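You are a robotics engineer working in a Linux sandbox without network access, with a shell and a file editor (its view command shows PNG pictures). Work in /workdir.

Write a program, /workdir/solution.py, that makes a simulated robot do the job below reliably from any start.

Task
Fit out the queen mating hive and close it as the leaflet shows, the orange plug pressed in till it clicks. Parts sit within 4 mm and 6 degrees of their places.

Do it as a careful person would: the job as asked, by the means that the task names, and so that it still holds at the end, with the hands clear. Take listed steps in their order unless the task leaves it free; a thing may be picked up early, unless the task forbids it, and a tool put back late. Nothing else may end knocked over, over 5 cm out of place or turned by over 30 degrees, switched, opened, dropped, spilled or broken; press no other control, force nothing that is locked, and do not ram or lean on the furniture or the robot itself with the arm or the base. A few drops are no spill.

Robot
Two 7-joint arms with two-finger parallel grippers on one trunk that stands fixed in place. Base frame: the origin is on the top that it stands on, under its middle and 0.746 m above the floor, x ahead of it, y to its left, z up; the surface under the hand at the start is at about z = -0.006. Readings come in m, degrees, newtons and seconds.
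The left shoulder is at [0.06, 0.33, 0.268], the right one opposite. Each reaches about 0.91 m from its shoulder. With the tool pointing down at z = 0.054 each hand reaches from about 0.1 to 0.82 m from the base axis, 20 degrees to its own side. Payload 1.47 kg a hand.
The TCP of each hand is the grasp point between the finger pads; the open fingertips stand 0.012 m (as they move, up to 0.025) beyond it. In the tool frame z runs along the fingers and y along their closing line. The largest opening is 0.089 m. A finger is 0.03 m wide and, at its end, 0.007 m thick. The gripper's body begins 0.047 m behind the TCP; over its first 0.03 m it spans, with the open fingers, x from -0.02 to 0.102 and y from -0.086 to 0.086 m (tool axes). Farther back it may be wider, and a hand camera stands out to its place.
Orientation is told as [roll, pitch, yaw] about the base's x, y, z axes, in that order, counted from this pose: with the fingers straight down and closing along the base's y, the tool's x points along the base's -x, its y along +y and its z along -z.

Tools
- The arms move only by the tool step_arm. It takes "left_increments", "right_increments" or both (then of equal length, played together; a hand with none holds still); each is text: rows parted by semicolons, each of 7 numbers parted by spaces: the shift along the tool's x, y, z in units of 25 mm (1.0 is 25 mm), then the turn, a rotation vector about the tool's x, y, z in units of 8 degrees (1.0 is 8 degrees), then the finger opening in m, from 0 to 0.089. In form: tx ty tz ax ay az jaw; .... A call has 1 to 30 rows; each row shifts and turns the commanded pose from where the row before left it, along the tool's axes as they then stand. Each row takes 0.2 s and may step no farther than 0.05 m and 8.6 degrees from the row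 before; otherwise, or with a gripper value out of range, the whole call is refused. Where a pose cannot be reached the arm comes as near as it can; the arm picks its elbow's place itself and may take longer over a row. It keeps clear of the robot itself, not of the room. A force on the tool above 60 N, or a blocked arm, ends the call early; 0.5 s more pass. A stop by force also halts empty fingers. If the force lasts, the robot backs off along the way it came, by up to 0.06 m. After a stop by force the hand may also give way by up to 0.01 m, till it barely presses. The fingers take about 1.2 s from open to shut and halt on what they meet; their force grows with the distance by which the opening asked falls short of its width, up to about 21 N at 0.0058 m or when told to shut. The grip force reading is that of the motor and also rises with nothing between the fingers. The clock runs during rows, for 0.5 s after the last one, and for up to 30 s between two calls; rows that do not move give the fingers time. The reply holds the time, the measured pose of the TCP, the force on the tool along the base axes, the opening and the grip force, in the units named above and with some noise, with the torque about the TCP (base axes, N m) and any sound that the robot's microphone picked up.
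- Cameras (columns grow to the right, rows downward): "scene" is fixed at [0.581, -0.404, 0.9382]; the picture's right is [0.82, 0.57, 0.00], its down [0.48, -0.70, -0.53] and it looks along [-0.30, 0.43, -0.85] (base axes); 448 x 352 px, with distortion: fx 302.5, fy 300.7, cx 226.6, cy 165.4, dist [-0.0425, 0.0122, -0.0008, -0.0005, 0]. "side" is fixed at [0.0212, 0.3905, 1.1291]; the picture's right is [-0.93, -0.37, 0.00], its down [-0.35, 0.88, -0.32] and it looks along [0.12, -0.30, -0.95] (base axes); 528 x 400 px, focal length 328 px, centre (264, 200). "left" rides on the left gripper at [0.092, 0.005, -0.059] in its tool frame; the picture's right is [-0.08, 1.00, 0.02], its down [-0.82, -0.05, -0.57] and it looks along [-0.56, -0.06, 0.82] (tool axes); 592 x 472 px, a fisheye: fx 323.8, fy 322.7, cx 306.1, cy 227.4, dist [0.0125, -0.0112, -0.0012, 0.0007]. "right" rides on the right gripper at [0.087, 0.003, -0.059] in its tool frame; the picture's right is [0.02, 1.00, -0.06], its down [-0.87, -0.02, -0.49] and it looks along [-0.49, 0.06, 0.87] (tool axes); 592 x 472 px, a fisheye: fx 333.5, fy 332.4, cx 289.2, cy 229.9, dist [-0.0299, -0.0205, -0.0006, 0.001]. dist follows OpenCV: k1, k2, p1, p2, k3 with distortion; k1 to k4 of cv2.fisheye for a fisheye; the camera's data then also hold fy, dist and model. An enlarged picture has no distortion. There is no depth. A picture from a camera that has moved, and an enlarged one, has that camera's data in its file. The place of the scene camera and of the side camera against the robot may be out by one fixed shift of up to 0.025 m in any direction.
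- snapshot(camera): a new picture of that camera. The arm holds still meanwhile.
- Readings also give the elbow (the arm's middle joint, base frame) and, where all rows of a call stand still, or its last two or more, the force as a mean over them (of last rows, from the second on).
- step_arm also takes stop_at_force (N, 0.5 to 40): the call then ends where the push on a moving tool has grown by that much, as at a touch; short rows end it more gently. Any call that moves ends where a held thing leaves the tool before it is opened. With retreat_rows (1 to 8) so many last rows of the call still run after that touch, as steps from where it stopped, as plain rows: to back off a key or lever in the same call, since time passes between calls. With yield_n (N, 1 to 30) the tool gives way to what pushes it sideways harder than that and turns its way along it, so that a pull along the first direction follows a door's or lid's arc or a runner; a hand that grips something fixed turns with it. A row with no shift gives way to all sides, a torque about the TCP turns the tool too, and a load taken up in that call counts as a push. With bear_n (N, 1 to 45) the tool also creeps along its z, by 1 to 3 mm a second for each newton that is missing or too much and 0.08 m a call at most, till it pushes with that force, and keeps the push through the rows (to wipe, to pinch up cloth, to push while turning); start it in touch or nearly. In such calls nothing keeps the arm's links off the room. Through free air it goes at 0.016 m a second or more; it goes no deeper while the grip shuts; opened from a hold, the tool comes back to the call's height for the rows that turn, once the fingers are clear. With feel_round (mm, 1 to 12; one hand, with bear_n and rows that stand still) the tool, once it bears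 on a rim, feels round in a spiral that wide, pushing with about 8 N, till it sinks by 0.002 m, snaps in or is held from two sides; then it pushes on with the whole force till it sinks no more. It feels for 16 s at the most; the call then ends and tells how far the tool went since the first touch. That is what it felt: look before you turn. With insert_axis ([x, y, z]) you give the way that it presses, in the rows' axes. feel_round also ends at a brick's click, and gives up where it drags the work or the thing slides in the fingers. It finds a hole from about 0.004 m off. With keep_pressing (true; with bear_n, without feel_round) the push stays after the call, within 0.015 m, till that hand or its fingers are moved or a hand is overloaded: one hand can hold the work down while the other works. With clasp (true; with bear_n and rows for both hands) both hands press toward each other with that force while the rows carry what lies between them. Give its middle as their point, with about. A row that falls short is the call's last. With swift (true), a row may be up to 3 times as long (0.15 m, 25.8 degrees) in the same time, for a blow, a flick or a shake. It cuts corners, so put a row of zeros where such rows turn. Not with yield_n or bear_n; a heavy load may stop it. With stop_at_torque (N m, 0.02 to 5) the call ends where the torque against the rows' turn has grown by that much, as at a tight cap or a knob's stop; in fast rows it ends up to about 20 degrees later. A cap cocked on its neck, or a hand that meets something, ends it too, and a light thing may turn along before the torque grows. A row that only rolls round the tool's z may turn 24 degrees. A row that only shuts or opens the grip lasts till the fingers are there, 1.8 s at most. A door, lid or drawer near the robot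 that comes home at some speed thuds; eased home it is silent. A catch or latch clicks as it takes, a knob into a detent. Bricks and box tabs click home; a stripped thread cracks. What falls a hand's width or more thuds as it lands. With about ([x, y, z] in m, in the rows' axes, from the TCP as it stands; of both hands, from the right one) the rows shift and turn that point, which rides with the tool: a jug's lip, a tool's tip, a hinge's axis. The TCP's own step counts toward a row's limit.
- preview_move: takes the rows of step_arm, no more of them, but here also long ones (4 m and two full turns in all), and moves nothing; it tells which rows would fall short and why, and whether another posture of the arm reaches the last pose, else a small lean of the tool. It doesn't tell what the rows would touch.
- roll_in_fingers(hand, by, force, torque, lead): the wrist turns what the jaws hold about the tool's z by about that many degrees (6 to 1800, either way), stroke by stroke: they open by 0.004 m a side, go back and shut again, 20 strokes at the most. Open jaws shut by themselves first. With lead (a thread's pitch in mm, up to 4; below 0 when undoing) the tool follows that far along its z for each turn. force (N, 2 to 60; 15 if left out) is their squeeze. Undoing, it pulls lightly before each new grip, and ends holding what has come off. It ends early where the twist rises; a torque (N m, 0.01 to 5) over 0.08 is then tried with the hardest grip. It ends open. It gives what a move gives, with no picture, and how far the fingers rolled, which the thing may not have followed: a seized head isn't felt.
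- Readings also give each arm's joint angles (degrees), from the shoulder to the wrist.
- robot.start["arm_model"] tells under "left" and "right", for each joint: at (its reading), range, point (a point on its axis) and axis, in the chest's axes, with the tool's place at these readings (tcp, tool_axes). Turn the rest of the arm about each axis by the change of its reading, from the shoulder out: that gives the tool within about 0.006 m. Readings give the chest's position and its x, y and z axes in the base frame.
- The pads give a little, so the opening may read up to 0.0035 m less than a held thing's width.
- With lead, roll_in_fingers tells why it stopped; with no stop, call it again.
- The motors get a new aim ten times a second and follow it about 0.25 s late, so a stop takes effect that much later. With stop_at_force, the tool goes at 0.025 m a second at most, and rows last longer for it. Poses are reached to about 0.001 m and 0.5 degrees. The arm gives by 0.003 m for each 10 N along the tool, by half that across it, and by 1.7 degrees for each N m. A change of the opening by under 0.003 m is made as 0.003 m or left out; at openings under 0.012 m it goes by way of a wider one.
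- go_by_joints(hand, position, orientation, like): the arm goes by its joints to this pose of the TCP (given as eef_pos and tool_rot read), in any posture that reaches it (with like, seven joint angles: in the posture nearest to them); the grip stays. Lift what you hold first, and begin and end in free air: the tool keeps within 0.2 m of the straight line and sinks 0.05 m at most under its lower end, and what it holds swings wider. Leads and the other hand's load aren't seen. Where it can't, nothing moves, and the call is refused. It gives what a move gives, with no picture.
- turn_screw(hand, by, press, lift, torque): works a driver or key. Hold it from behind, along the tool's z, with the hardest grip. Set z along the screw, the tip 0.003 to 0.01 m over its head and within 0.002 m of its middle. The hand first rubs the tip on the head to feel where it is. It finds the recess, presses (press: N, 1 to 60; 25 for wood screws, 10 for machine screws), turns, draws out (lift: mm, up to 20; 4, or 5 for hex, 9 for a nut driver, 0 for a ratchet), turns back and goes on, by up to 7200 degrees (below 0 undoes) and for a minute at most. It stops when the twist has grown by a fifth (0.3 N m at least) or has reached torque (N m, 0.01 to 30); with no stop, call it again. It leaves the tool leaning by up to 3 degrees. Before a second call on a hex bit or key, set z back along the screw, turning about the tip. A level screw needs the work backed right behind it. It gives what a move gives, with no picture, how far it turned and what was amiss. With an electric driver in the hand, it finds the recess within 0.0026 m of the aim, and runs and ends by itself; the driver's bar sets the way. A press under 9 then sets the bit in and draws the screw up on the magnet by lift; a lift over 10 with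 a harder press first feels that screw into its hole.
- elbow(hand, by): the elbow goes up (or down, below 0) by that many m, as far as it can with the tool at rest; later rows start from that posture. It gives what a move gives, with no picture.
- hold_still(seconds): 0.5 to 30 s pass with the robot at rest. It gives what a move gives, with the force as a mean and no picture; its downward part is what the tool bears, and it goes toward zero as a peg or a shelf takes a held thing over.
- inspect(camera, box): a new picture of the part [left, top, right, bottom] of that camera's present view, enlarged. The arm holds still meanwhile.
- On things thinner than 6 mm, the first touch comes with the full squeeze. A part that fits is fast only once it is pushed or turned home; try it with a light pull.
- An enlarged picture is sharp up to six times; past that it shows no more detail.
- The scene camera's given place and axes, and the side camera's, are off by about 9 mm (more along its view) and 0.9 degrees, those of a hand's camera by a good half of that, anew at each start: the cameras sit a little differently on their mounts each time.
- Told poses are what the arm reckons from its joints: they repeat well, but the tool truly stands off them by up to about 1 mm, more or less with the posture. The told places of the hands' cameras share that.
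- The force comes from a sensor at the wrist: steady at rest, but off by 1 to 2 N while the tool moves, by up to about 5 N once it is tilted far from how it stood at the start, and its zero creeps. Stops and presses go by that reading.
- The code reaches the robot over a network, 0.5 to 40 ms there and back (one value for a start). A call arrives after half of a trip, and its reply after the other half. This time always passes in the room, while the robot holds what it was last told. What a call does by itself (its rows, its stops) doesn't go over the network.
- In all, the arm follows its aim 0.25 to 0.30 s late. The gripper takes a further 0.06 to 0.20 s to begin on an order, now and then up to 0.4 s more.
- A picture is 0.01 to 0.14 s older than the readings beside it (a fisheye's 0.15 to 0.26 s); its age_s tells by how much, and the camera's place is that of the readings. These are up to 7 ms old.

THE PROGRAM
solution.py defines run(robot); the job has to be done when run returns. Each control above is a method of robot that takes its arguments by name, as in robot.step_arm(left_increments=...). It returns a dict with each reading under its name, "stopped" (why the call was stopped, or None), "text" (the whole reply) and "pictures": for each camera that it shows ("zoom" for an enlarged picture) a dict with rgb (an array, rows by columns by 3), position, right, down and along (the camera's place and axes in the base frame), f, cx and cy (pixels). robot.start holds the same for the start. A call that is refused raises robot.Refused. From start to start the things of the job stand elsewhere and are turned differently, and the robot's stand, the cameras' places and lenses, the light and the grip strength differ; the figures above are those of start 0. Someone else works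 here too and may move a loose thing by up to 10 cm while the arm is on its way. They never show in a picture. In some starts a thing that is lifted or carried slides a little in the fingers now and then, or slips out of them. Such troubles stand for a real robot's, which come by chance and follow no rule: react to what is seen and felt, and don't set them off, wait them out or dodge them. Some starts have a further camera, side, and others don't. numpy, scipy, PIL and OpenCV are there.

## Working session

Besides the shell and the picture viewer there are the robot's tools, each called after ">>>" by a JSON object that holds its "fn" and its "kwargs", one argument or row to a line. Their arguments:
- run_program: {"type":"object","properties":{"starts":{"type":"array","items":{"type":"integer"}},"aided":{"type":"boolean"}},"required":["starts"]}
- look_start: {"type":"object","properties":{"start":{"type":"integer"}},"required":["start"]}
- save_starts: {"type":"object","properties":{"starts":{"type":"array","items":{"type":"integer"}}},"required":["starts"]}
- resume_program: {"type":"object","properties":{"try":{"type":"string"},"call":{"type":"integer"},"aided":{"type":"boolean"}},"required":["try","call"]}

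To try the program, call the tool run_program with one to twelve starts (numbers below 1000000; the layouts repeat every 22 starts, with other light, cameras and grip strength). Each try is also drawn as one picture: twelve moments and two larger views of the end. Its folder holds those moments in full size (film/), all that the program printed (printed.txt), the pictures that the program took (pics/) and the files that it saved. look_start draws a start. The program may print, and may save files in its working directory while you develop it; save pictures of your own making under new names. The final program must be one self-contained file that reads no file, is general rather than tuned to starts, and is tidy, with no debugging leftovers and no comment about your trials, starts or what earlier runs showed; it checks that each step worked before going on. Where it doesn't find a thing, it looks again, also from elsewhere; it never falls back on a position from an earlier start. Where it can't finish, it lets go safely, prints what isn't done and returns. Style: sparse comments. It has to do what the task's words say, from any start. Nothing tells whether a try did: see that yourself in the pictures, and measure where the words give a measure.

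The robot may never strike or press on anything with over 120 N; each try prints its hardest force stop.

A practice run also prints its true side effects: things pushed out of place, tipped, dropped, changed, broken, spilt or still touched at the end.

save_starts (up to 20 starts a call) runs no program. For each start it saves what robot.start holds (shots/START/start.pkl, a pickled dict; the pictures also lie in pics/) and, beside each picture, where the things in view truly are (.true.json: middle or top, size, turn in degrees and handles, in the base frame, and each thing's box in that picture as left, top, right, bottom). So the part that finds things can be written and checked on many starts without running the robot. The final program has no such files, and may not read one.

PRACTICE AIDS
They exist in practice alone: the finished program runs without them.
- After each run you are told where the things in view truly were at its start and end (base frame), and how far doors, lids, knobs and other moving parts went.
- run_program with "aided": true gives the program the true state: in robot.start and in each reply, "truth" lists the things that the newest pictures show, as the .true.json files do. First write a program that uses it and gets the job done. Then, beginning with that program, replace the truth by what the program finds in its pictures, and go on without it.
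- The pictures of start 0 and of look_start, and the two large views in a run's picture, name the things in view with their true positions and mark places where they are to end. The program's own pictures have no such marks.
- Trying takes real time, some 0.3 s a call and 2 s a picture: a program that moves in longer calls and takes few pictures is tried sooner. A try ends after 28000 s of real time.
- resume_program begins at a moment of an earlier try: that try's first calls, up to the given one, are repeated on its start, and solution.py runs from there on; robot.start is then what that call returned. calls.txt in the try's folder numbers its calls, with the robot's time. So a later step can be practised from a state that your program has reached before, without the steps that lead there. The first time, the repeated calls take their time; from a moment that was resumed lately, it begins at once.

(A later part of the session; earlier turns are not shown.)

```bash
cd /workdir && cat src/e_bench.py src/f_plan.py
```

```text
# ---------------------------------------------------------------- what is on the table

SEEN, LIKELY, SURE = 0.22, 0.285, 0.35
PLAIN = {BOX: 0.34, STAND: 0.34, FEEDER: 0.3, FLOAT: 0.24, EXCLUDER: 0.3, FRAME: 0.3, LID: 0.35, CROWN: 0.35,
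         PLUG: 0.3, ROOF: 0.35, BLOCK: 0.3}
ON_TABLE = (8, 8, 0, 0, 0, 6, 1, 1)
ANYHOW = (6, 6, 6, 4, 4, 4)
ANY_SIZE = (8, 8, 0, 0, 0, 3, 4.5, 4.5, 4.5)
FALLEN = {FEEDER: [(0, 90), (90, 0), (0, 180)], FLOAT: [(0, 99)], EXCLUDER: [(0, 88)], FRAME: [(0, 88)]}


class Bench:
    """The two arms, and what they have seen of the things on the table."""

    def __init__(self, robot):
        readings = dict(robot.start)
        self.arms = left, right = [Arm(robot, side, readings) for side in ("left", "right")]
        left.other, right.other = right, left
        self.things, self.furniture = [], [Thing("all that is unseen", UNSEEN, shift())]
        self.table = self.ground = self.box = self.stand = None
        self.asides = itertools.cycle((0, 18, -18))

    @property
    def level(self):
        return self.table.pose[2, 3] if self.table else 0.0

    def others(self, thing):
        return [other for other in self.things if other is not thing]

    def obstacles(self, *but):
        return [thing for thing in self.things if thing.host not in self.arms and thing not in but] + self.furniture

    def no_go(self):
        """The obstacles, and the whole layer in which things may stand."""
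        return self.obstacles() + [Thing("layer", TABLE, shift(z=self.level + 0.125))]

    def park(self, arm):
        """Where the arm has no clear route, the other one goes first, and then it goes back the way it came."""
        ways_out = [partial(arm.other.park, self.no_go())] + [partial(arm.swing, joints) for joints in arm.trail[::-1]]
        for way_out in ways_out:
            with suppress(NoWay):
                return arm.park(self.no_go())
            with suppress(NoWay):
                way_out()
        arm.park(self.no_go())

    def send(self, arm, joints):
        self.park(arm.other)
        arm.travel(joints, self.no_go())

    def views(self, arm, target, radius, sides):
        """Pictures of the target from those of the sides (distance, yaw, tilt) that the arm gets to."""
        for side in sides:
            joints = arm.vantage(target, *side, self.no_go())
            if joints is not None:
                with suppress(NoWay):
                    self.send(arm, joints)
                    yield arm.look(target, radius)

    def overview(self):
        """Pictures of the whole table, each time from other spots."""
        aside, spots = next(self.asides), ((-60, 0.26), (-18, 0.46), (22, 0.5), (58, 0.3))
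        targets = [(arm, arm.shoulder * [1, 1, 0] + turn(z=(inward + aside) * arm.signs[0])[:3, 0] * reach)
                   for arm in self.arms for inward, reach in spots]
        return [view for arm, target in targets for view in self.views(arm, target, 1, [(0.55, 180, 20)])]

    def close_ups(self, target, radius, count=3, aside=0):
        distance = max(0.3, 1.7 * radius)
        sides = [(distance, yaw + aside, tilt) for yaw, tilt in ((100, 5), (180, 40), (260, 5), (180, -5), (20, 20))]
        arms = sorted(self.arms, key=lambda arm: (bool(arm.load), norm(arm.shoulder - target)))
        return list(itertools.islice((view for arm in arms for view in self.views(arm, target, radius, sides)), count))

    def onlooker(self, arm, held):
        """Brings the free arm to where it sees the box and, from the side, what the other one holds over it."""
        target, things = self.box.world((0, 0, 150)), self.no_go() + [held]
        side = (heading(arm.other.pose[:3, 1]) - heading(target - arm.shoulder) + 90) % 180 - 90
        ways = (0.7 * side, -30), (0.7 * side + 180, 65), (0, -30), (180, 65), (90, 0), (270, 0)
        for (yaw, tilt), distance in itertools.product(ways, (0.4, 0.5, 0.6, 0.75)):
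            joints = arm.vantage(target, distance, yaw, tilt, things, arm.other.joints)
            if joints is not None:
                with suppress(NoWay):
                    return arm.travel(joints, things)

    def register(self, view):
        """Shifts a view so that it agrees with the others on where the box is."""
        seen = fit(self.box, [view], (4, 4, 4), self.others(self.box))
        if seen.score > SEEN:
            view.told = self.box.pose @ inv(seen.pose) @ view.told

    @contextmanager
    def imagining(self, thing, pose):
        true = thing.pose, thing.host
        thing.pose, thing.host = pose, None
        try:
            yield
        finally:
            thing.pose, thing.host = true

    def update(self, thing, pose):
        """Takes on a new pose of the thing; what it bears goes along."""
        change = pose @ inv(thing.pose)
        for other in self.things:
            if thing in (other, other.host):
                other.pose = squared(change @ other.pose)

    def track(self, thing, views, spread, frame=None, least=SEEN):
        seen = fit(thing, views, spread, self.others(thing), frame)
        if seen.score > least:
            self.update(thing, seen.pose)
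        return seen.score > least

    def candidates(self, plan, thing, fallen=False):
        """Where the thing may be lying on the table, the likeliest place first."""
        rivals, found = self.rivals(thing), []
        if thing.shape is BOX:
            found = search(plan, thing, rivals, count=3)
        elif thing.shape is STAND:
            for looks, scale in ((FULL_STAND, 1), (STAND, 0.97), (STAND, 1.02)):
                found += search(plan, Thing(thing.name, STAND, thing.pose, scale), rivals, ANY_SIZE, count=4, looks=looks)
        else:
            for rest in [(0, 90), (0, 75)] if thing.shape is PLUG else [(0, 0)] + fallen * FALLEN.get(thing.shape, []):
                laid = thing.put(shift(z=self.level - thing.put(turn(*rest)).bottom) @ turn(*rest))
                found += search(plan, laid, rivals, (5, 5, 0, 0, 0, 8), (0, 360 if any(rest) else 180),
                                6 if thing.radius > 0.07 else 14)
        return sorted(found, key=lambda seen: -seen.score)

    def rivals(self, thing):
        return [other for other in self.obstacles(thing) if other.host is not thing and other.shape is not TABLE]

    def confirmed(self, thing, candidates):
        """Takes a close look at the likeliest places, and settles on the best if it bears the thing out."""
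        looked = []
        for guess in candidates:
            if len(looked) < 3 and all(seen.score < SURE and norm(guess.middle - seen.middle) > 0.01 for seen in looked):
                views = self.close_ups(guess.middle, guess.radius + 0.03)
                looked.append(fit(guess, views, ON_TABLE, self.rivals(thing)))
        best = max(looked, key=lambda seen: seen.score, default=None)
        if best is None or best.score < SEEN:
            return False
        self.update(thing, best.pose)
        thing.host = None
        return True

    def look_round(self, part, spot):
        """Pictures of a spot where the part may be; the things that stand there are brought up to date."""
        views = self.close_ups(spot * [1, 1, 0] + (self.level + 0.07) * UP, 0.21, 5, next(self.asides))
        for other in self.others(part):
            if other.host not in self.arms and other.distance(spot * [1, 1, 0]) < 0.12:
                seen = self.track(other, views, ON_TABLE, least=PLAIN[other.shape])
                if other is part.host and not seen:
                    self.seek(other)
                    views = self.close_ups(part.middle, 0.21, 5)
        return [view.without(self.rivals(part)) for view in views]

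    def rummage(self, part, spot, host, seat):
        """The best sighting of a part, lying anyhow, round a spot."""
        plan, obstacles = Plan(self.look_round(part, spot), spot - 0.26, spot + 0.26, 0.002), self.obstacles(part)
        cloud = plan.cloud(self.level + np.arange(0, 0.23, 0.002))
        for other in obstacles:
            cloud = cloud[other.distance(cloud) > (0.028 if other.shape in VAGUE else 0.004)]
        found = [*map(part.put, (part.pose, part.home, host.pose @ seat)), *self.candidates(plan, part, True)[:4],
                 *tumbled(part, cloud, plan.views)]
        for kept in (12, 6, 1):
            found = [fit(guess, plan.views, ANYHOW, self.others(part)) for guess in found]
            found = sorted((seen for seen in found if not any(overlap(seen, other, 0.005) for other in obstacles)),
                           key=lambda seen: -seen.score)[:kept]
        return found[0] if found else part.put(part.pose)

    def likely_spots(self, part):
        yield part.middle
        for place in self.candidates(Plan(self.overview(), *TABLE_AREA, 0.002), part, True)[:3] + [self.box, self.stand]:
            yield place.middle

    def recover(self, part, host, seat):
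        """Finds a part again: round where it was last, or else anywhere."""
        best = part.put(part.pose)
        for spot in self.likely_spots(part):
            with suppress(Failed):
                best = max(best, self.rummage(part, spot, host, seat), key=lambda seen: seen.score)
            if best.score > SURE:
                break
        if best.score < LIKELY:
            raise Gone(part, "is nowhere to be seen")
        part.pose, part.score, part.host = best.pose, best.score, None
        for bearer in self.box, self.stand:
            if (np.abs(bearer.local(part.middle)[:2]) < (115, 55)).all():
                part.host = bearer

    def seek(self, thing):
        """Finds the box or the stand again: near where it was, or else anywhere."""
        plan = Plan(self.close_ups(thing.middle, 0.25), thing.middle - 0.3, thing.middle + 0.3, 0.002)
        if not self.confirmed(thing, self.candidates(plan, thing)[:1]):
            self.seek_everywhere(thing)

    def seek_everywhere(self, thing):
        if not self.confirmed(thing, self.candidates(Plan(self.overview(), *TABLE_AREA, 0.002), thing)):
            raise Gone(thing, "is nowhere to be seen")

    def add(self, plan, name, shape):
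        unplaced = Thing(name, shape, shift(z=self.level), self.box.scale)
        found = self.candidates(plan, unplaced)
        thing = found[0] if found else unplaced
        if thing.score < SURE and not self.confirmed(thing, found):
            self.seek_everywhere(thing)
        self.things.append(thing)
        return thing

    def add_easel(self, plan):
        def behind_box(guess):
            return guess.middle[0] > self.box.middle[0] + 0.2 and abs(guess.middle[1] - self.box.middle[1]) < 0.25

        spread, found = (15, 40, 8, 0, 0, 3, 4, 4), []
        for scale in (0.94, 0.98, 1.02):
            leaflet = Thing("leaflet", LEAFLET, shift(z=self.level + 0.136 * scale) @ turn(x=60), scale)
            found += search(plan, leaflet, self.things, spread, (-120, -60), 6, behind_box)[:3]
        found = sorted((fit(guess, plan.views, spread, self.things) for guess in found), key=lambda seen: -seen.score)
        for seen in found[:1]:
            foot = shift(z=self.level - seen.pose[2, 3]) @ seen.pose @ turn(x=-60)
            self.furniture.append(Thing("leaflet", EASEL, foot, seen.scale[0]))

    def add_hanging(self, radius):
        """Looks for the top bars of the excluder and the frames in the stand; tells whether all were found."""
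        def hangs(bar):
            return (np.abs(stand.local(bar.middle)[:2]) < (119, 9)).all()

        stand, scale = self.stand, self.box.scale[0]
        views = self.close_ups(stand.world((0, 0, 100)), radius)
        seen = fit(stand, views, ANY_SIZE)
        stand.pose, stand.scale = seen.pose, seen.scale
        plan, bars = Plan(views, stand.middle - 0.17, stand.middle + 0.17, 0.0015), []
        for (name, shape), top in itertools.product((("excluder", EXCLUDER), ("frame", FRAME)), (8, 17)):
            bar = Thing(name, Shape(shape.blocks[:2]), stand.at(z=100) @ shift(z=(top - shape.height * scale) * MM), scale)
            bars += [(seen, shape) for seen in search(plan, bar, [stand], (3, 3, 7, 2, 2, 3), (-22, 23), 8, hangs)]
        missing, hanging = [EXCLUDER] + 4 * [FRAME], []
        for bar, shape in sorted(bars, key=lambda found: -found[0].score):
            if shape in missing and bar.score > SEEN and all(norm(bar.middle - part.middle) > 0.014 for part in hanging):
                missing.remove(shape)
                hanging.append(Thing(bar.name, shape, bar.pose, scale))
                hanging[-1].host, hanging[-1].score = stand, bar.score
        if not missing:
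            self.things += hanging
        return not missing

    def survey(self):
        for arm in sorted(self.arms, key=lambda arm: arm.pose[1, 3] * arm.signs[0]):
            self.park(arm)
        views = self.overview()
        box = find_box(views)
        sides = (0.3, 20, 30), (0.36, 100, 0), (0.28, 180, 45), (0.26, 180, -10), (0.24, 270, 18)
        self.box = calibrate(box, [view for arm in self.arms[::-1]
                                   for view in self.views(arm, box.world((0, 0, 110)), 0.17, sides)])
        self.table = Thing("table", TABLE, shift(z=self.box.pose[2, 3]))
        self.things, self.furniture = [self.box], [self.table]
        coarse, fine = Plan(views, *TABLE_AREA, 0.004), Plan(views, *TABLE_AREA, 0.002)
        self.add_easel(coarse)
        self.add(coarse, "roof", ROOF)
        self.stand = self.add(coarse, "stand", STAND)
        for name, shape in (("crown board", CROWN), ("lid", LID), ("feeder", FEEDER), ("float", FLOAT),
                            ("float", FLOAT), ("plug", PLUG)):
            self.add(fine, name, shape)
        with suppress(Failed):
            self.add(fine, "plug block", BLOCK)
        if not any(self.add_hanging(radius) for radius in (0.18, 0.21, 0.25)):
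            raise Failed("the frames and the excluder are not all to be seen in the stand")
        borne = [arm.shoulder for arm in self.arms] + [thing.outline() for thing in self.things]
        self.ground = cv2.convexHull(np.vstack(borne)[:, :2].astype(np.float32))
        for arm in self.arms:
            self.furniture.append(Thing("arm's foot", FOOT, shift(*arm.shoulder[:2], self.level)))
            arm.set_jaw(OPEN)
# ---------------------------------------------------------------- choosing how to take a part

Handle = namedtuple("Handle", "spots yaws width depths spin tilts asides",
                    defaults=[1.5, (0, 15, -15, 30, -30, 45, 60), [0]])
Grip = namedtuple("Grip", "cost pose width spot spin")
Station = namedtuple("Station", "cost arm pose joints hover helper pull giver", defaults=(None, 0, None))
Move = namedtuple("Move", "cost arm grip start host seat drop end")

# Where the fingers go, in mm: onto a spot from its +z, closing along its y once that is turned by one of the yaws.
# Spin is how many degrees the handle may roll between the pads.
HANDLES = {
    FEEDER: [Handle([shift(z=103)], (0, 180), 8, (24, 16), 1.5)],
    FLOAT: [Handle([shift(z=96)], range(0, 360, 90), 12, (16, 12), 15)],
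    EXCLUDER: [Handle([shift(0, y, 101) for y in (0, 30, -30)], (90, 270), 10, (9, 5), 1.5)],
    FRAME: [Handle([shift(0, y, 95) for y in (0, 30, -30)], (90, 270), 20, (9, 5), 1.5)],
    LID: [Handle([shift(z=30)], range(0, 360, 30), 19.6, (17, 12), 10, (0, 8, 15, -15, 22, 30, -30, 45, 60))],
    CROWN: [Handle([shift(x, 0, 30) for x in (42, -42)], (90, 270), 19.6, (17,), 10)],
    PLUG: [Handle([turn(z=roll) @ shift(-11, 0, 44) @ turn(y=-90) for roll in (0, 20, -20)], (0, 180), 22, (20, 13), 0),
           Handle([shift(z=45)], range(0, 360, 90), 22, (14,), 0)],
    ROOF: [Handle([shift(z=82)], (0, 180), 20, (17,), 1)],
}


def from_side(x, y, z, rolls=(0, 180)):
    return [turn(z=roll) @ shift(x, side * y, z) @ turn(y=90) for roll in rolls for side in {1, -np.sign(y) or 1}]


# More places to take a part by, once it has fallen over; some of them with the edge of the pads.
PAD, PLAY = 0.015, 0.008
SLIGHT, STEEP = (0, 15, -15, 30, -30), (0, 25, -25, 45, -45, 60, -60)
FALLEN_HANDLES = {
    FEEDER: [Handle(from_side(22.4, 0, 98.2), (0, 180), 8, [20], 1.5, [0], (PAD, -PAD)),
             Handle([*from_side(55.2, 0, 45, (90, 270)), turn(y=180) @ turn(z=90)], (0, 180), 50.6, [20], 1.5, STEEP)],
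    FLOAT: [Handle(from_side(6, 0, 32, range(0, 360, 30)), (0, 180), 12, [15], 15, STEEP),
            Handle(from_side(20, 0, 4, range(0, 360, 90)), (90, 270), 8, [12], 1.5, STEEP)],
    EXCLUDER: [Handle(from_side(5, 57.5, 98), (90, 270), 6, [8], 1.5, [0], (PAD, -PAD)),
               Handle([*from_side(56, 0, 40, (90, 270)), turn(y=180) @ turn(z=90)], (0, 180), 4, [15], 1.5, STEEP)],
    FRAME: [Handle(from_side(10, 31, 88), (90, 270), 14, [5], 1.5, SLIGHT),
            Handle(from_side(8.9, 49.5, 35), (0, 180), 5, [4.2], 1.5, SLIGHT),
            Handle([*from_side(52, 0, 35, (90, 270)), turn(y=180) @ turn(z=90)], (0, 180), 16, [12], 1.5, STEEP)],
    LID: [Handle([turn(y=180)], (90, 270), 68, [12], 1.5, STEEP),
          Handle(from_side(34, 0, 4) + from_side(65.5, 0, 4, (90, 270)), (90, 270), 8, [18], 1.5, SLIGHT)],
    CROWN: [Handle(from_side(75.5, 0, 4) + from_side(65.5, 0, 4, (90, 270)), (90, 270), 8, [18], 1.5, SLIGHT)],
}
STAND_WEIGHT, HOLD_DOWN, HARDEST_PULL = 4.5, 35, 12


def tilted(tilt, gap):
    """The TCP of a hand that leans round its closing line, with the pads' lower corner near the origin."""
    corner = PAD * np.sin(np.radians(tilt))
    return shift(x=-corner, z=abs(corner)) @ turn(y=tilt) @ FINGERS_DOWN @ shift(z=-fingertip(gap))


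def grips(part):
    """Poses of the TCP in the part's axes."""
    scale, fallen = part.scale[0] * MM, bool(lean(part.pose) > 20)
    rolled = turn(z=heading(-part.pose[2]) if part.shape is PLUG else 0)
    for handle in HANDLES[part.shape] + fallen * FALLEN_HANDLES.get(part.shape, []):
        spots, yaws, width, depths, spin, tilts, asides = handle
        for spot, yaw, tilt, depth, aside in itertools.product(spots, yaws, tilts, depths, asides):
            place = rolled @ shift(*spot[:3, 3] * (scale - 1)) @ spot @ turn(z=yaw) @ shift(z=-depth * scale)
            pose = place @ shift(x=aside) @ tilted(tilt, width * scale)
            misses = sum(np.allclose(pose, missed, atol=0.001) for missed in part.missed)
            yield Grip(abs(spot[1, 3]) / 30 + 3 * (1 - depth / depths[0]) + misses, pose, width * scale, place, spin)


def release_gap(grip):
    return max(grip.width + 0.004, 0.014)


def backed(pose, distance):
    """The TCP's pose drawn back and up, in the plane of the pads."""
    return pose @ shift(*(pose[2, :3] * [1, 0, 1] - UP) * distance / 2)


def slant(pose):
    return lean(pose @ FINGERS_DOWN)


def hand_fits(pose, gap, things):
    balls = np.vstack([gripper_balls(backed(pose, distance), gap) for distance in (0, 0.015, 0.04)])
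    return all((thing.distance(balls[:, :3]) > 1.1 * balls[:, 3]).all() for thing in things)


def station(bench, arm, pose, gap, things, part=None, giver=None):
    """How the arm stands with the hand at the pose and lifted clear above it, and at what cost; or None."""
    beside = giver.end.joints if giver else PARKED
    joints = arm.posture(pose, beside=beside)
    if joints is None or pose[2, 0] < -0.55 or arm.room(joints, gap, things).min() < -0.001:
        return None
    body = np.vstack([gripper_balls(backed(pose, distance), gap)[-6:] for distance in (0, 0.04)])
    crowding = 3 * np.exp(-min((thing.distance(body[:, :3]) - body[:, 3]).min() for thing in things) / 0.005)
    crowding += 8 * np.exp(-arm.own_room(joints, gap, beside=beside) / 0.02) if giver else 0
    load, lowest = (part.put(inv(pose) @ part.pose), part.bottom) if part else (None, pose[2, 3] - 0.03)
    for height in (0.19, 0.165, 0.145, 0.12, 0.06):
        lifted = backed(pose, height - 0.04) if giver else shift(z=max(bench.level + height - lowest, 0.03)) @ pose
        hover = arm.posture(lifted, OPEN, beside)
        if hover is not None and arm.room(hover, OPEN, things, load).min() > 0.008:
            cost = max(arm.strain(joints), arm.strain(hover)) + 8 * (0.19 - height) + crowding
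            return Station(cost, arm, pose, joints, hover, giver=giver)
    return None


def stations(bench, pose, gap, things, part=None, giver=None):
    if not hand_fits(pose, gap, things + [part] if part else things):
        return []
    arms = [giver.arm.other] if giver else bench.arms
    return [found for arm in arms if (found := station(bench, arm, pose, gap, things, part, giver))]


def presses(bench, point, things):
    """The ways to set the shut fingertips on a point, the easiest first."""
    found = [press._replace(cost=press.cost + tilt / 40)
             for tilt, yaw in itertools.product((0, 20, 40, 55, 70), range(0, 360, 30))
             for press in stations(bench, shift(*point) @ turn(z=yaw) @ tilted(tilt, 0), 0, things)]
    return sorted(found, key=lambda press: press.cost)


def hold_downs(bench, part):
    """The ways to press on the stand's end boards or on its rails, out of the way that the part is to come up."""
    stand, things = bench.stand, bench.obstacles()
    things += [part.put(shift(z=z) @ part.pose @ turn(z=yaw)) for z in (0.04, 0.11) for yaw in (-9, 9)]
    taken = sorted([-131, 131] + [stand.local(thing.middle)[0] for thing in bench.things if thing.host is stand])
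    spots = [*itertools.product((-131, 131), (-45, 0, 45)), *itertools.product(np.add(taken[1:], taken[:-1]) / 2, (-62, 62))]
    return [(np.array(spot), presses(bench, stand.world((*spot, 102)), things)) for spot in spots]


def steadied(stand, start, downs):
    """The station with a helper: the other hand holding the stand down where that allows the hardest pull."""
    def levers(spot):
        return np.append(STAND.high.max(0)[:2] - spot, STAND.high.max(0)[:2] + spot)

    def pull(spot, force=HOLD_DOWN):
        steadying = 0.85 * force * levers(spot) + STAND_WEIGHT * levers(0)
        return min(*steadying / levers(stand.local(start.pose[:3, 3])[:2]), HARDEST_PULL)

    options = [(2 * (HARDEST_PULL / pull(spot) - 1) + down.cost / 3, pull(spot), down)
               for spot, ways in downs for down in ways if down.arm is not start.arm]
    for cost, allowed, down in sorted(options, key=lambda option: option[0]):
        if all(start.arm.own_room(joints, OPEN, beside=down.joints) > 0.025 for joints in (start.joints, start.hover)):
            return start._replace(cost=start.cost + cost, helper=down, pull=allowed)
    return start._replace(cost=start.cost + 10, pull=pull(0, 0))


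def best_move(bench, part, host, seats, limit=np.inf, giver=None):
    """The easiest way to bring the part to one of the seats, which are poses in the host's axes; or None."""
    things, held = bench.obstacles(part), part.host in bench.arms
    choices = [part.host.grip._replace(pose=inv(part.host.load.pose))] if held else list(grips(part))
    downs = hold_downs(bench, part) if part.pinched and not giver else None

    @cache
    def starts(choice):
        if held:
            return [Station(0, part.host, None, None, None)]
        found = stations(bench, part.pose @ choices[choice].pose, choices[choice].width + PLAY, things, part, giver)
        return [steadied(bench.stand, start, downs) for start in found] if downs else found

    options = sorted((grip.cost + (slant(part.pose @ grip.pose) / 90) ** 2 + (slant(seat @ grip.pose) / 35) ** 2, i, j)
                     for i, grip in enumerate(choices) for j, seat in enumerate(seats)
                     if slant(part.pose @ grip.pose) < 70 and slant(seat @ grip.pose) < 65)
    best = None
    for cost, i, j in options:
        if cost + 0.1 > limit or not starts(i):
            continue
        grip, goal = choices[i], host.pose @ seats[j]
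        drops = (drop for drop in np.arange(20) * MM
                 if hand_fits(shift(z=drop) @ goal @ grip.pose, release_gap(grip), things))
        for drop, start in itertools.product(itertools.islice(drops, 1), starts(i)):
            placed = part.put(shift(z=drop) @ goal)
            if end := station(bench, start.arm, placed.pose @ grip.pose, grip.width, things, placed):
                total = cost + start.cost + end.cost + 0.6 * (drop / 0.006) ** 2
                if total < limit:
                    best, limit = Move(total, start.arm, grip, start, host, seats[j], drop, end), total
    return best


def free_seats(bench, part, upright=True):
    """Poses of the part, upright or as it lies, on the emptiest spots of the table, in the table's axes."""
    spots = np.array([(x, y, 0.01) for x in np.arange(0.2, 0.56, 0.02) for y in np.arange(-0.55, 0.56, 0.02)
                      if cv2.pointPolygonTest(bench.ground, (x, y), True) > 0.07])
    room = np.min([thing.distance(spots) for thing in bench.rivals(part)], 0)
    resting = part.put(shift()) if upright and part.shape is not PLUG else part
    centred = shift(*-resting.middle[:2], -resting.bottom) @ resting.pose
    for _ in range(8):
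        spot = spots[room.argmax()]
        if room.max() > part.radius + 0.01:
            yield from (shift(*spot[:2]) @ turn(z=yaw) @ centred for yaw in range(0, 360, 60))
        room[norm(spots - spot) < 0.12] = 0


def handover(bench, part, host, seats):
    """A move in which one hand picks the part up and holds it out, top first, for the other one to take."""
    best = None
    for facing, tilt, roll in itertools.product((90, -90, 125, -125), (35, 55), range(0, 360, 90)):
        offer = shift(0.38, 0, 0.26) @ turn(z=facing) @ turn(y=tilt) @ turn(z=roll) @ shift(z=-part.shape.height * MM)
        if giver := best_move(bench, part, bench.table, [offer]):
            with bench.imagining(part, bench.table.pose @ offer):
                move = best_move(bench, part, host, seats, best.cost - giver.cost if best else np.inf, giver)
            best = move._replace(cost=move.cost + giver.cost) if move else best
    return best


def next_move(bench, part, host, seats):
    """A move to one of the seats or, where that is awkward, to a spot from which it will be easy; or None."""
    best = best_move(bench, part, host, seats)
    awkward = not best or best.cost > 2.8 and part.host is None
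    for seat in free_seats(bench, part) if awkward and part.shape not in HANGING else ():
        with bench.imagining(part, bench.table.pose @ seat):
            second = best_move(bench, part, host, seats, min(3, best.cost - 1) if best else 3)
        if second and (first := best_move(bench, part, bench.table, [seat])):
            return first
    return best or handover(bench, part, host, seats)


def plan_move(bench, part, host, seats):
    """The next move; failing that, one that lays the part elsewhere just as it lies; or None."""
    move = next_move(bench, part, host, seats)
    for seat in () if move else free_seats(bench, part, upright=False):
        if first := best_move(bench, part, bench.table, [seat]):
            with bench.imagining(part, bench.table.pose @ seat):
                if next_move(bench, part, host, seats):
                    return first
    return move


def drags(bench, part):
    """Ways to draw a part over the table toward open ground: a press on its top, and a shift."""
    def room(way, lift=0.0):
        return min(thing.distance(part.world(part.shape.creases[::3, :3]) + way + lift * UP).min() for thing in things)

    def merit(way):
        moved = part.put(shift(*way) @ part.pose)
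        fits = any(hand_fits(moved.pose @ grip.pose, grip.width + 2 * PLAY, things) for grip in choices)
        return min(room(way), room(way, 0.08)) - 0.2 * norm(way) + 0.1 * fits

    things, presses_on_top = bench.rivals(part), []
    choices = [grip for grip in grips(part) if hand_fits(part.pose @ grip.pose, grip.width + PLAY, [part, bench.table])]
    for along in (0.5, 0.1, 0.9):
        column = part.world((0, 0, along * part.shape.height)) + np.arange(0, 0.08, MM)[:, None] * UP
        presses_on_top += presses(bench, column[part.distance(column) < 0.003][-1], bench.obstacles())
    ways = [length * turn(z=yaw)[:3, 0] for length in (0.03, 0.06, 0.09) for yaw in range(0, 360, 20)]
    for way in sorted(ways, key=merit, reverse=True):
        path = np.linspace(0.1, 1, 10)[:, None] * way
        if (cv2.pointPolygonTest(bench.ground, tuple((part.middle + way)[:2]), True) > 0
                and min(map(room, path)) > min(room(0), 0.003) - 0.002):
            yield from ((down, way) for down in presses_on_top
                        if all(hand_fits(shift(*step) @ down.pose, 0, things) for step in path))
```

```bash
cd /workdir && cat src/g_hand.py src/h_job.py
```

```text
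# ---------------------------------------------------------------- handling parts

DRIFT = (5, 5, 0, 0, 0, 2)
FREE_WEIGHT = 1.6
NECK = 0.079
GIVE = np.array([0.15, 0.15, 0.43]) * MM
NUDGES = [(0, 0, 0), (0, 1.3, 0), (0, -1.3, 0), (1.4, 0, 0.6), (-1.4, 0, 0.6), (-1.4, 0, -0.6), (1.4, 0, -0.6),
          (0, 2.5, 0), (0, -2.5, 0)]


def grasp(bench, arm, part, grip):
    """Goes down from above the part and shuts the fingers on it; gives the force reading of the empty hand."""
    part.missed.append(grip.pose)
    for jaw in (max(OPEN, grip.width + PLAY), grip.width + PLAY):
        view = arm.look(part.middle, part.radius + 0.02)
        if not bench.track(part, [view], ANYHOW if part.host else ON_TABLE) and view.covers(part):
            raise Lost(part)
        arm.jaw, goal = jaw, part.pose @ grip.pose
        if arm.feel(backed(goal, 0.04), 7, 0.01):
            raise Lost(part, "has something in its way")
    if not arm.feel(goal, 4, 0.004):
        arm.settle(goal)
    unladen = arm.weigh()
    if norm((arm.pose - goal)[:3, 3]) < 0.0035:
        arm.set_jaw(0)
    if abs(arm.gap - grip.width) > 0.004 or arm.gap < SHUT:
        arm.set_jaw(jaw)
        arm.line(backed(goal, 0.04), 0.01)
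        raise Lost(part, "is not between the fingers")
    part.missed.pop()
    arm.held, arm.load, arm.grip = part, part.put(inv(arm.pose) @ part.pose), grip
    return unladen


def take(bench, part, move):
    arm, start, pull, giver = move.arm, move.start, move.start.pull, move.start.giver
    if giver:
        if part.host is not giver.arm:
            take(bench, part, giver)
        bench.send(giver.arm, giver.end.joints)
        part.pose = giver.arm.pose @ giver.arm.load.pose
    elif start.helper:
        pull *= min(1, bear_down(bench, start.helper, HOLD_DOWN, 0.024) / HOLD_DOWN)
    else:
        bench.park(arm.other)
    arm.travel(start.hover, bench.no_go() + [part])
    part.home = part.pose
    unladen = pull_free(bench, arm, part, move.grip, pull) if part.pinched else grasp(bench, arm, part, move.grip)
    if part.host is bench.stand and part.shape in HANGING:
        draw_out(bench, arm, part, unladen)
    part.host, part.pinched = arm, False
    if giver:
        let_go(giver.arm, 0.06)
        giver.arm.set_jaw(OPEN)
    arm.feel(shift(z=0.015) @ arm.pose, 8, 0.004)
    arm.rise(arm.links(start.hover)[3][2, 3] - arm.pose[2, 3], 0.015)
    if start.helper:
        lift_clear(bench, arm.other)


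def depth_in(stand, arm):
    """How deep the held part still is between the stand's rails."""
    arm.held.pose = arm.pose @ arm.load.pose
    return stand.at(z=100)[2, 3] - arm.held.bottom


def draw_out(bench, arm, part, unladen):
    """Lifts a part out of the stand. If the rails pinch just a frame's neck, the stand's weight strips them off."""
    def hangs_free(seconds):
        return (unladen - arm.weigh(seconds))[2] < (3 if part.pinched else 1) * FREE_WEIGHT

    step = 0.003
    while (depth := depth_in(bench.stand, arm)) > 0:
        arm.rise(step, 0.004)
        if hangs_free(0.5):
            step = min(2 * step, 0.024)
        elif not (part.shape is FRAME and depth > NECK * part.scale[2] and any(hangs_free(10) for _ in range(30))):
            arm.rise(-step, 0.002)
            part.pinched = True
            raise Failed(f"the {part.name} is pinched in the stand")


def pull_free(bench, arm, part, grip, pull):
    """Draws a pinched part up stroke by stroke, with a fresh grip for each, since it creeps out of the fingers."""
    for _ in range(15):
        unladen = grasp(bench, arm, part, grip)
        if pull_steadily(bench, arm, np.clip(pull, 2.5, 0.6 * arm.squeeze), unladen):
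            return unladen
        let_go(arm)
    raise Jammed(f"the {part.name} does not come out of the stand")


def pull_steadily(bench, arm, pull, unladen):
    """Keeps up an upward pull for one stroke, yielding to twist; tells whether the part came free."""
    course, begun, heights = arm.pose, arm.readings["clock"], []
    last_stroke = depth_in(bench.stand, arm) < 0.018
    while (depth_in(bench.stand, arm) > 0.012 or last_stroke) and (arm.readings["clock"] - begun) * pull < 5500:
        push, risen = arm.force - unladen, arm.pose[2, 3] - course[2, 3]
        if pull + push[2] > 0.7:
            course = about(course[:3, 3], turn(z=3 * np.trunc(arm.torque[2] / 0.6))) @ course
            arm.line(shift(*(push * GIVE)[:2], risen + 0.0015) @ course)
            if (unladen - arm.weigh(2))[2] < FREE_WEIGHT and risen > 0.004:
                return True
        else:
            arm.wait(10)
            heights.append(risen)
            if len(heights) > 15 and risen < heights[-16] + 0.001:
                raise Jammed(f"the {arm.held.name} sticks fast between the stand's rails")
    return False


def bear_down(bench, down, force, reach):
    """Sets the shut fingers down and pushes on till the force is reached or something clicks; gives the force."""
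    arm = down.arm
    bench.send(arm, down.hover)
    arm.set_jaw(0)
    arm.line(shift(z=0.012) @ down.pose, 0.01)
    unladen, clicks = arm.weigh(), arm.clicks
    if not arm.feel(shift(z=-0.012) @ down.pose, 4, 0.002):
        raise Failed("the fingers met nothing to press on")
    for _ in np.arange(0, reach, 0.0015):
        push = arm.force - unladen
        if push[2] > force or arm.clicks > clicks:
            break
        arm.line(shift(*(push * GIVE)[:2], -0.0015) @ arm.pose)
    return (arm.force - unladen)[2]


def drag_clear(bench, part):
    for down, way in itertools.islice(drags(bench, part), 1):
        bear_down(bench, down, 3, 0.003)
        down.arm.feel(shift(*way) @ down.arm.pose, 8, 0.005)


def let_go(arm, back=0.0):
    """Opens the fingers a little and slides them off, upward or straight back."""
    arm.held = arm.load = None
    arm.set_jaw(release_gap(arm.grip))
    arm.line(arm.pose @ (shift(z=-back) if back else shift(*arm.pose[2, :3] * [0.035, 0, 0.035])), 0.005)


def lift_clear(bench, arm):
    """Lets go of anything but a carried part, and lifts the hand over all that stands on the table."""
    if arm.jaw == 0 and arm.gap > SHUT and not (arm.held and arm.held.host is arm):
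        let_go(arm)
    for _ in range(3):
        hand = arm.balls(arm.joints, arm.gap, arm.load)[0]
        lacking = bench.level + 0.17 - (hand[:, 2] - hand[:, 3]).min()
        if lacking > 0.003:
            arm.feel(shift(z=lacking) @ arm.pose, 6, 0.005)
    if not arm.load:
        arm.set_jaw(OPEN)


def back_off(bench):
    for arm in sorted(bench.arms, key=lambda arm: -arm.gap):
        with suppress(Failed):
            lift_clear(bench, arm)


def track_hosts(bench, host, views):
    """Brings the box, and the part in it that has the seat, up to date; gives what of them is missing."""
    def shows(thing, least):
        return any(bench.track(thing, [view], DRIFT, least=least) for view in views)

    missing = None if host is bench.table or shows(bench.box, PLAIN[BOX]) else bench.box
    if host.host is bench.box:
        return None if shows(host, 0.27) else missing or host
    return missing


def track_load(bench, arm, views):
    """Finds how the load sits in the fingers; a float may have swung and spun far on its round stem."""
    def score(pose):
        return fit(part.put(pose), views, spread, bench.others(part), pose @ spot).score

    part, spot = arm.held, arm.grip.spot
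    slide, swing = (1, 0.4) if part.shape in HANGING and len(views) == 1 else (6, 8)
    part.pose, spread = arm.pose @ arm.load.pose, (slide, 1, slide, 1.5, swing, arm.grip.spin)
    if part.shape is FLOAT and score(part.pose) < SEEN:
        turns = [turn(y=y) @ turn(z=z) for y in range(-26, 27, 13) for z in (-30, 0, 30)]
        part.pose = max(part.pose @ spot @ turns @ inv(spot), key=score)
    if bench.track(part, views, spread, part.pose @ spot, 0.15):
        arm.load = part.put(inv(arm.pose) @ part.pose)


def sight(bench, move, eyes):
    """Looks at the load and its seat; gives what of the seat's bearers is missing."""
    views = [eye.look((move.host.pose @ move.seat)[:3, 3] * [1, 1, 0] + (bench.level + 0.13) * UP, 0.2) for eye in eyes]
    move.arm.held.pose = move.arm.pose @ move.arm.load.pose
    missing = track_hosts(bench, move.host, views)
    for view in views[1:]:
        bench.register(view)
    track_load(bench, move.arm, views)
    return missing


def over_seat(move, height, nudge=NUDGES[0]):
    return shift(z=height) @ move.host.at(*nudge[:2]) @ move.seat @ turn(z=nudge[2]) @ inv(move.arm.load.pose)


def altitude(move):
    return move.arm.pose[2, 3] - over_seat(move, 0)[2, 3]


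def lower(move, height, slack):
    """Lowers the load to this height over its seat. Where it catches on a rim, it is slid aside till it goes on."""
    caught, would_swing = None, move.arm.held.shape is FLOAT
    for nudge in NUDGES[:1] if would_swing else NUDGES:
        if caught:
            move.arm.feel(over_seat(move, caught - 0.0007, nudge), 8, 0.001)
        if not move.arm.feel(over_seat(move, height or -0.005, np.divide(nudge, 2)), 2.5, 0.0025):
            return height > 0
        if altitude(move) < max(slack, height + 0.0025):
            return True
        if not caught or altitude(move) < caught - 0.004:
            caught = altitude(move)
    return False


def put(bench, part, move, stages, slack):
    """Lowers the part into its seat, looking and correcting at each of the stages: heights over the seat."""
    def call_onlooker():
        if arm.other not in eyes and move.host is not bench.table:
            bench.onlooker(arm.other, part)
            eyes.append(arm.other)

    arm, eyes = move.arm, [move.arm]
    bench.send(arm, move.end.hover)
    if sight(bench, move, eyes):
        call_onlooker()
        if missing := sight(bench, move, eyes):
            raise Lost(missing)
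    for height in (np.clip(altitude(move), stages[0], stages[0] + 0.025), stages[0]):
        arm.feel(over_seat(move, height), 4, 0.01)
    for stage, below in zip(stages, [*stages[1:], move.drop]):
        for _ in range(3):
            sight(bench, move, eyes)
            arm.settle(over_seat(move, stage))
            if lower(move, below, slack):
                break
            arm.line(over_seat(move, stage), 0.005)
            call_onlooker()
        else:
            raise Failed(f"the {part.name} does not go in")
    part.pose, part.host = move.host.pose @ move.seat, None if move.host is bench.table else bench.box
    let_go(arm)
    arm.jaw = OPEN
    arm.line(backed(arm.pose, 0.04), 0.02)
    if part.host:
        views = [eye.look(part.middle, part.radius + 0.04) for eye in eyes]
        track_hosts(bench, move.host, views)
        if not bench.track(part, views, (4, 4, 12, 4, 4, 4), least=PLAIN[part.shape]):
            raise Lost(part)


def seated(part, host, seats):
    """Whether the part is in one of the seats; the plug stands proud till it is pressed."""
    proud = 0.011 if part.shape is PLUG else 0.003
    for seat in seats if part.host is (host.host or host) else ():
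        place = part.put(host.pose @ seat)
        miss = part.middle - place.middle
        if norm(miss[:2]) < 0.0035 and miss[2] < proud and norm(rotvec(inv(place.pose) @ part.pose)) < 5:
            return True
    return False
# ---------------------------------------------------------------- the job

# In mm: each part's place in its host, the heights over it to look from, and how far above it it may be let go.
# Symmetry is the turn after which the part is the same.
Step = namedtuple("Step", "name place stages slack symmetry host", defaults=(180, "box"))
STEPS = [
    Step("feeder", (75.4, 0, 12.8), (120,), 5),
    *(Step("float", (0, y, 3), (116,), 5, 90, "feeder") for y in (28.2, -28.2)),
    Step("excluder", (41, 0, 13), (120, 21), 4.5),
    *(Step("frame", (x, 0, 19), (114, 21), 4.5) for x in FRAME_X),
    Step("lid", (76.4, 0, 118), (11,), 3),
    Step("crown board", (-34.7, 0, 118), (13,), 3),
    Step("plug", (0, 0, -20), (32,), 10, 30, "crown board"),
    Step("roof", (0, 0, 100), (32,), 8),
]


def find_again(bench, thing, host, seat):
    if thing is bench.box:
        bench.seek(thing)
    elif thing.host not in bench.arms:
        bench.recover(thing, host, seat)
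    thing.pinched &= thing.host is bench.stand


def press_plug(bench, plug):
    def clicked():
        return any(arm.clicks for arm in bench.arms)

    for down in presses(bench, plug.world((0, 0, PLUG.height)), bench.obstacles(plug))[:2]:
        with suppress(Failed):
            bear_down(bench, down, 10 if clicked() else 52, 0.05)
        back_off(bench)
        if clicked():
            return
    raise Lost(plug, "did not click")


def fit_part(bench, step):
    part = next(thing for thing in bench.things if thing.name == step.name and thing.host is not bench.box)
    host = next(thing for thing in bench.things if thing.name == step.host)
    place, stages, slack = (np.multiply(value, host.scale[0] * MM) for value in (step.place, step.stages, step.slack))
    seats = [shift(*place) @ turn(z=yaw) for yaw in range(0, 360, step.symmetry)]
    trouble, troubles = None, []
    for _ in range(18):
        try:
            if isinstance(trouble, Lost):
                find_again(bench, trouble.thing, host, seats[0])
            elif move := plan_move(bench, part, host, seats):
                if part.host is not move.arm:
                    take(bench, part, move)
                put(bench, part, move, *((stages, slack) if move.host is host else ([0.01], 0.005)))
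            else:
                if part.bottom < bench.level + 0.005 and part.score > SURE:
                    drag_clear(bench, part)
                raise Lost(part, "cannot be gripped where it lay")
            if seated(part, host, seats) and not isinstance(trouble, Slipped):
                if part.shape is PLUG:
                    press_plug(bench, part)
                return
            trouble = None
        except Failed as failure:
            trouble = failure
            troubles.append(str(trouble))
            print(f"{step.name}: {trouble}")
            back_off(bench)
            if troubles.count(str(trouble)) >= trouble.times:
                break
    raise Failed(f"the {step.name} could not be put in its place")


def clear_hands(bench):
    """Sets down whatever is still held, and parks the arms."""
    for part in [arm.held for arm in bench.arms if arm.held]:
        seats = [*free_seats(bench, part), *free_seats(bench, part, upright=False)]
        if move := best_move(bench, part, bench.table, seats):
            with suppress(Failed):
                put(bench, part, move, [0.01], 0.01)
    back_off(bench)
    for arm in bench.arms:
        with suppress(Failed):
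            bench.park(arm)


def run(robot):
    bench, done = Bench(robot), 0
    try:
        bench.survey()
        for step in STEPS:
            fit_part(bench, step)
            done += 1
    except Failed as trouble:
        print(f"Stopped: {trouble}. Not done: {', '.join(step.name for step in STEPS[done:])}.")
    clear_hands(bench)
```

```bash
cd /workdir; cat build.sh; ls dev; ls runs | tail -20
```

```text
#!/bin/bash
# usage: build.sh [dev tails...]
cd /workdir
python3 - "$@" <<'PY'
import sys,glob
parts=[open(f).read().strip('\n') for f in sorted(glob.glob('src/*.py'))]+[open('dev/'+f+'.py').read() for f in sys.argv[1:]]
open('solution.py','w').write('\n\n\n'.join(parts)+'\n')
PY
python3 -c "import solution"
MUJOCO_LOG.TXT
c1.py
c2.py
cal.pkl
cal0.pkl
cal0.py
catches.py
e.sh
explib.py
m2.sh
m_box.py
m_parts.py
m_stand.py
meas.py
mj.py
mj2.py
mj3.py
mj4.py
mj5.py
mont.py
mv.sh
o.sh
o1.py
o2.py
o3.py
o_fall.py
o_fall2.py
o_hold.py
o_meet.py
o_plan.py
o_plug.py
o_pull.py
o_twist.py
plotlay.py
r1.py
r10.py
r11.py
r12.py
r13.py
r14.py
r2.py
r20.py
r21.py
r22.py
r23.py
r24.py
r25.py
r26.py
r27.py
r28.py
r29.py
r3.py
r30.py
r31.py
r32.py
r33.py
r34.py
r35.py
r36.py
r4.py
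r5.py
r6.py
r7.py
r8.py
r9.py
res.py
rlib.py
sub.py
sv.py
t_common.py
t_drop.py
t_len.py
t_pull.py
t_rec.py
t_res.py
t_seek.py
t_twist.py
t_twist2.py
tm.py
truth.py
tw.py
v0.py
v1.py
v10.py
v11.py
v2.py
v3.py
v4.py
v5.py
v6.py
v7.py
v8.py
v9.py
vlib.py
028_start125
029_start112
029_start117
029_start120
029_start125
029_start136
029_start141
029_start152
030_start154
030_start155
030_start159
030_start160
030_start162
030_start165
030_start166
030_start167
030_start168
030_start170
030_start172
030_start175
```

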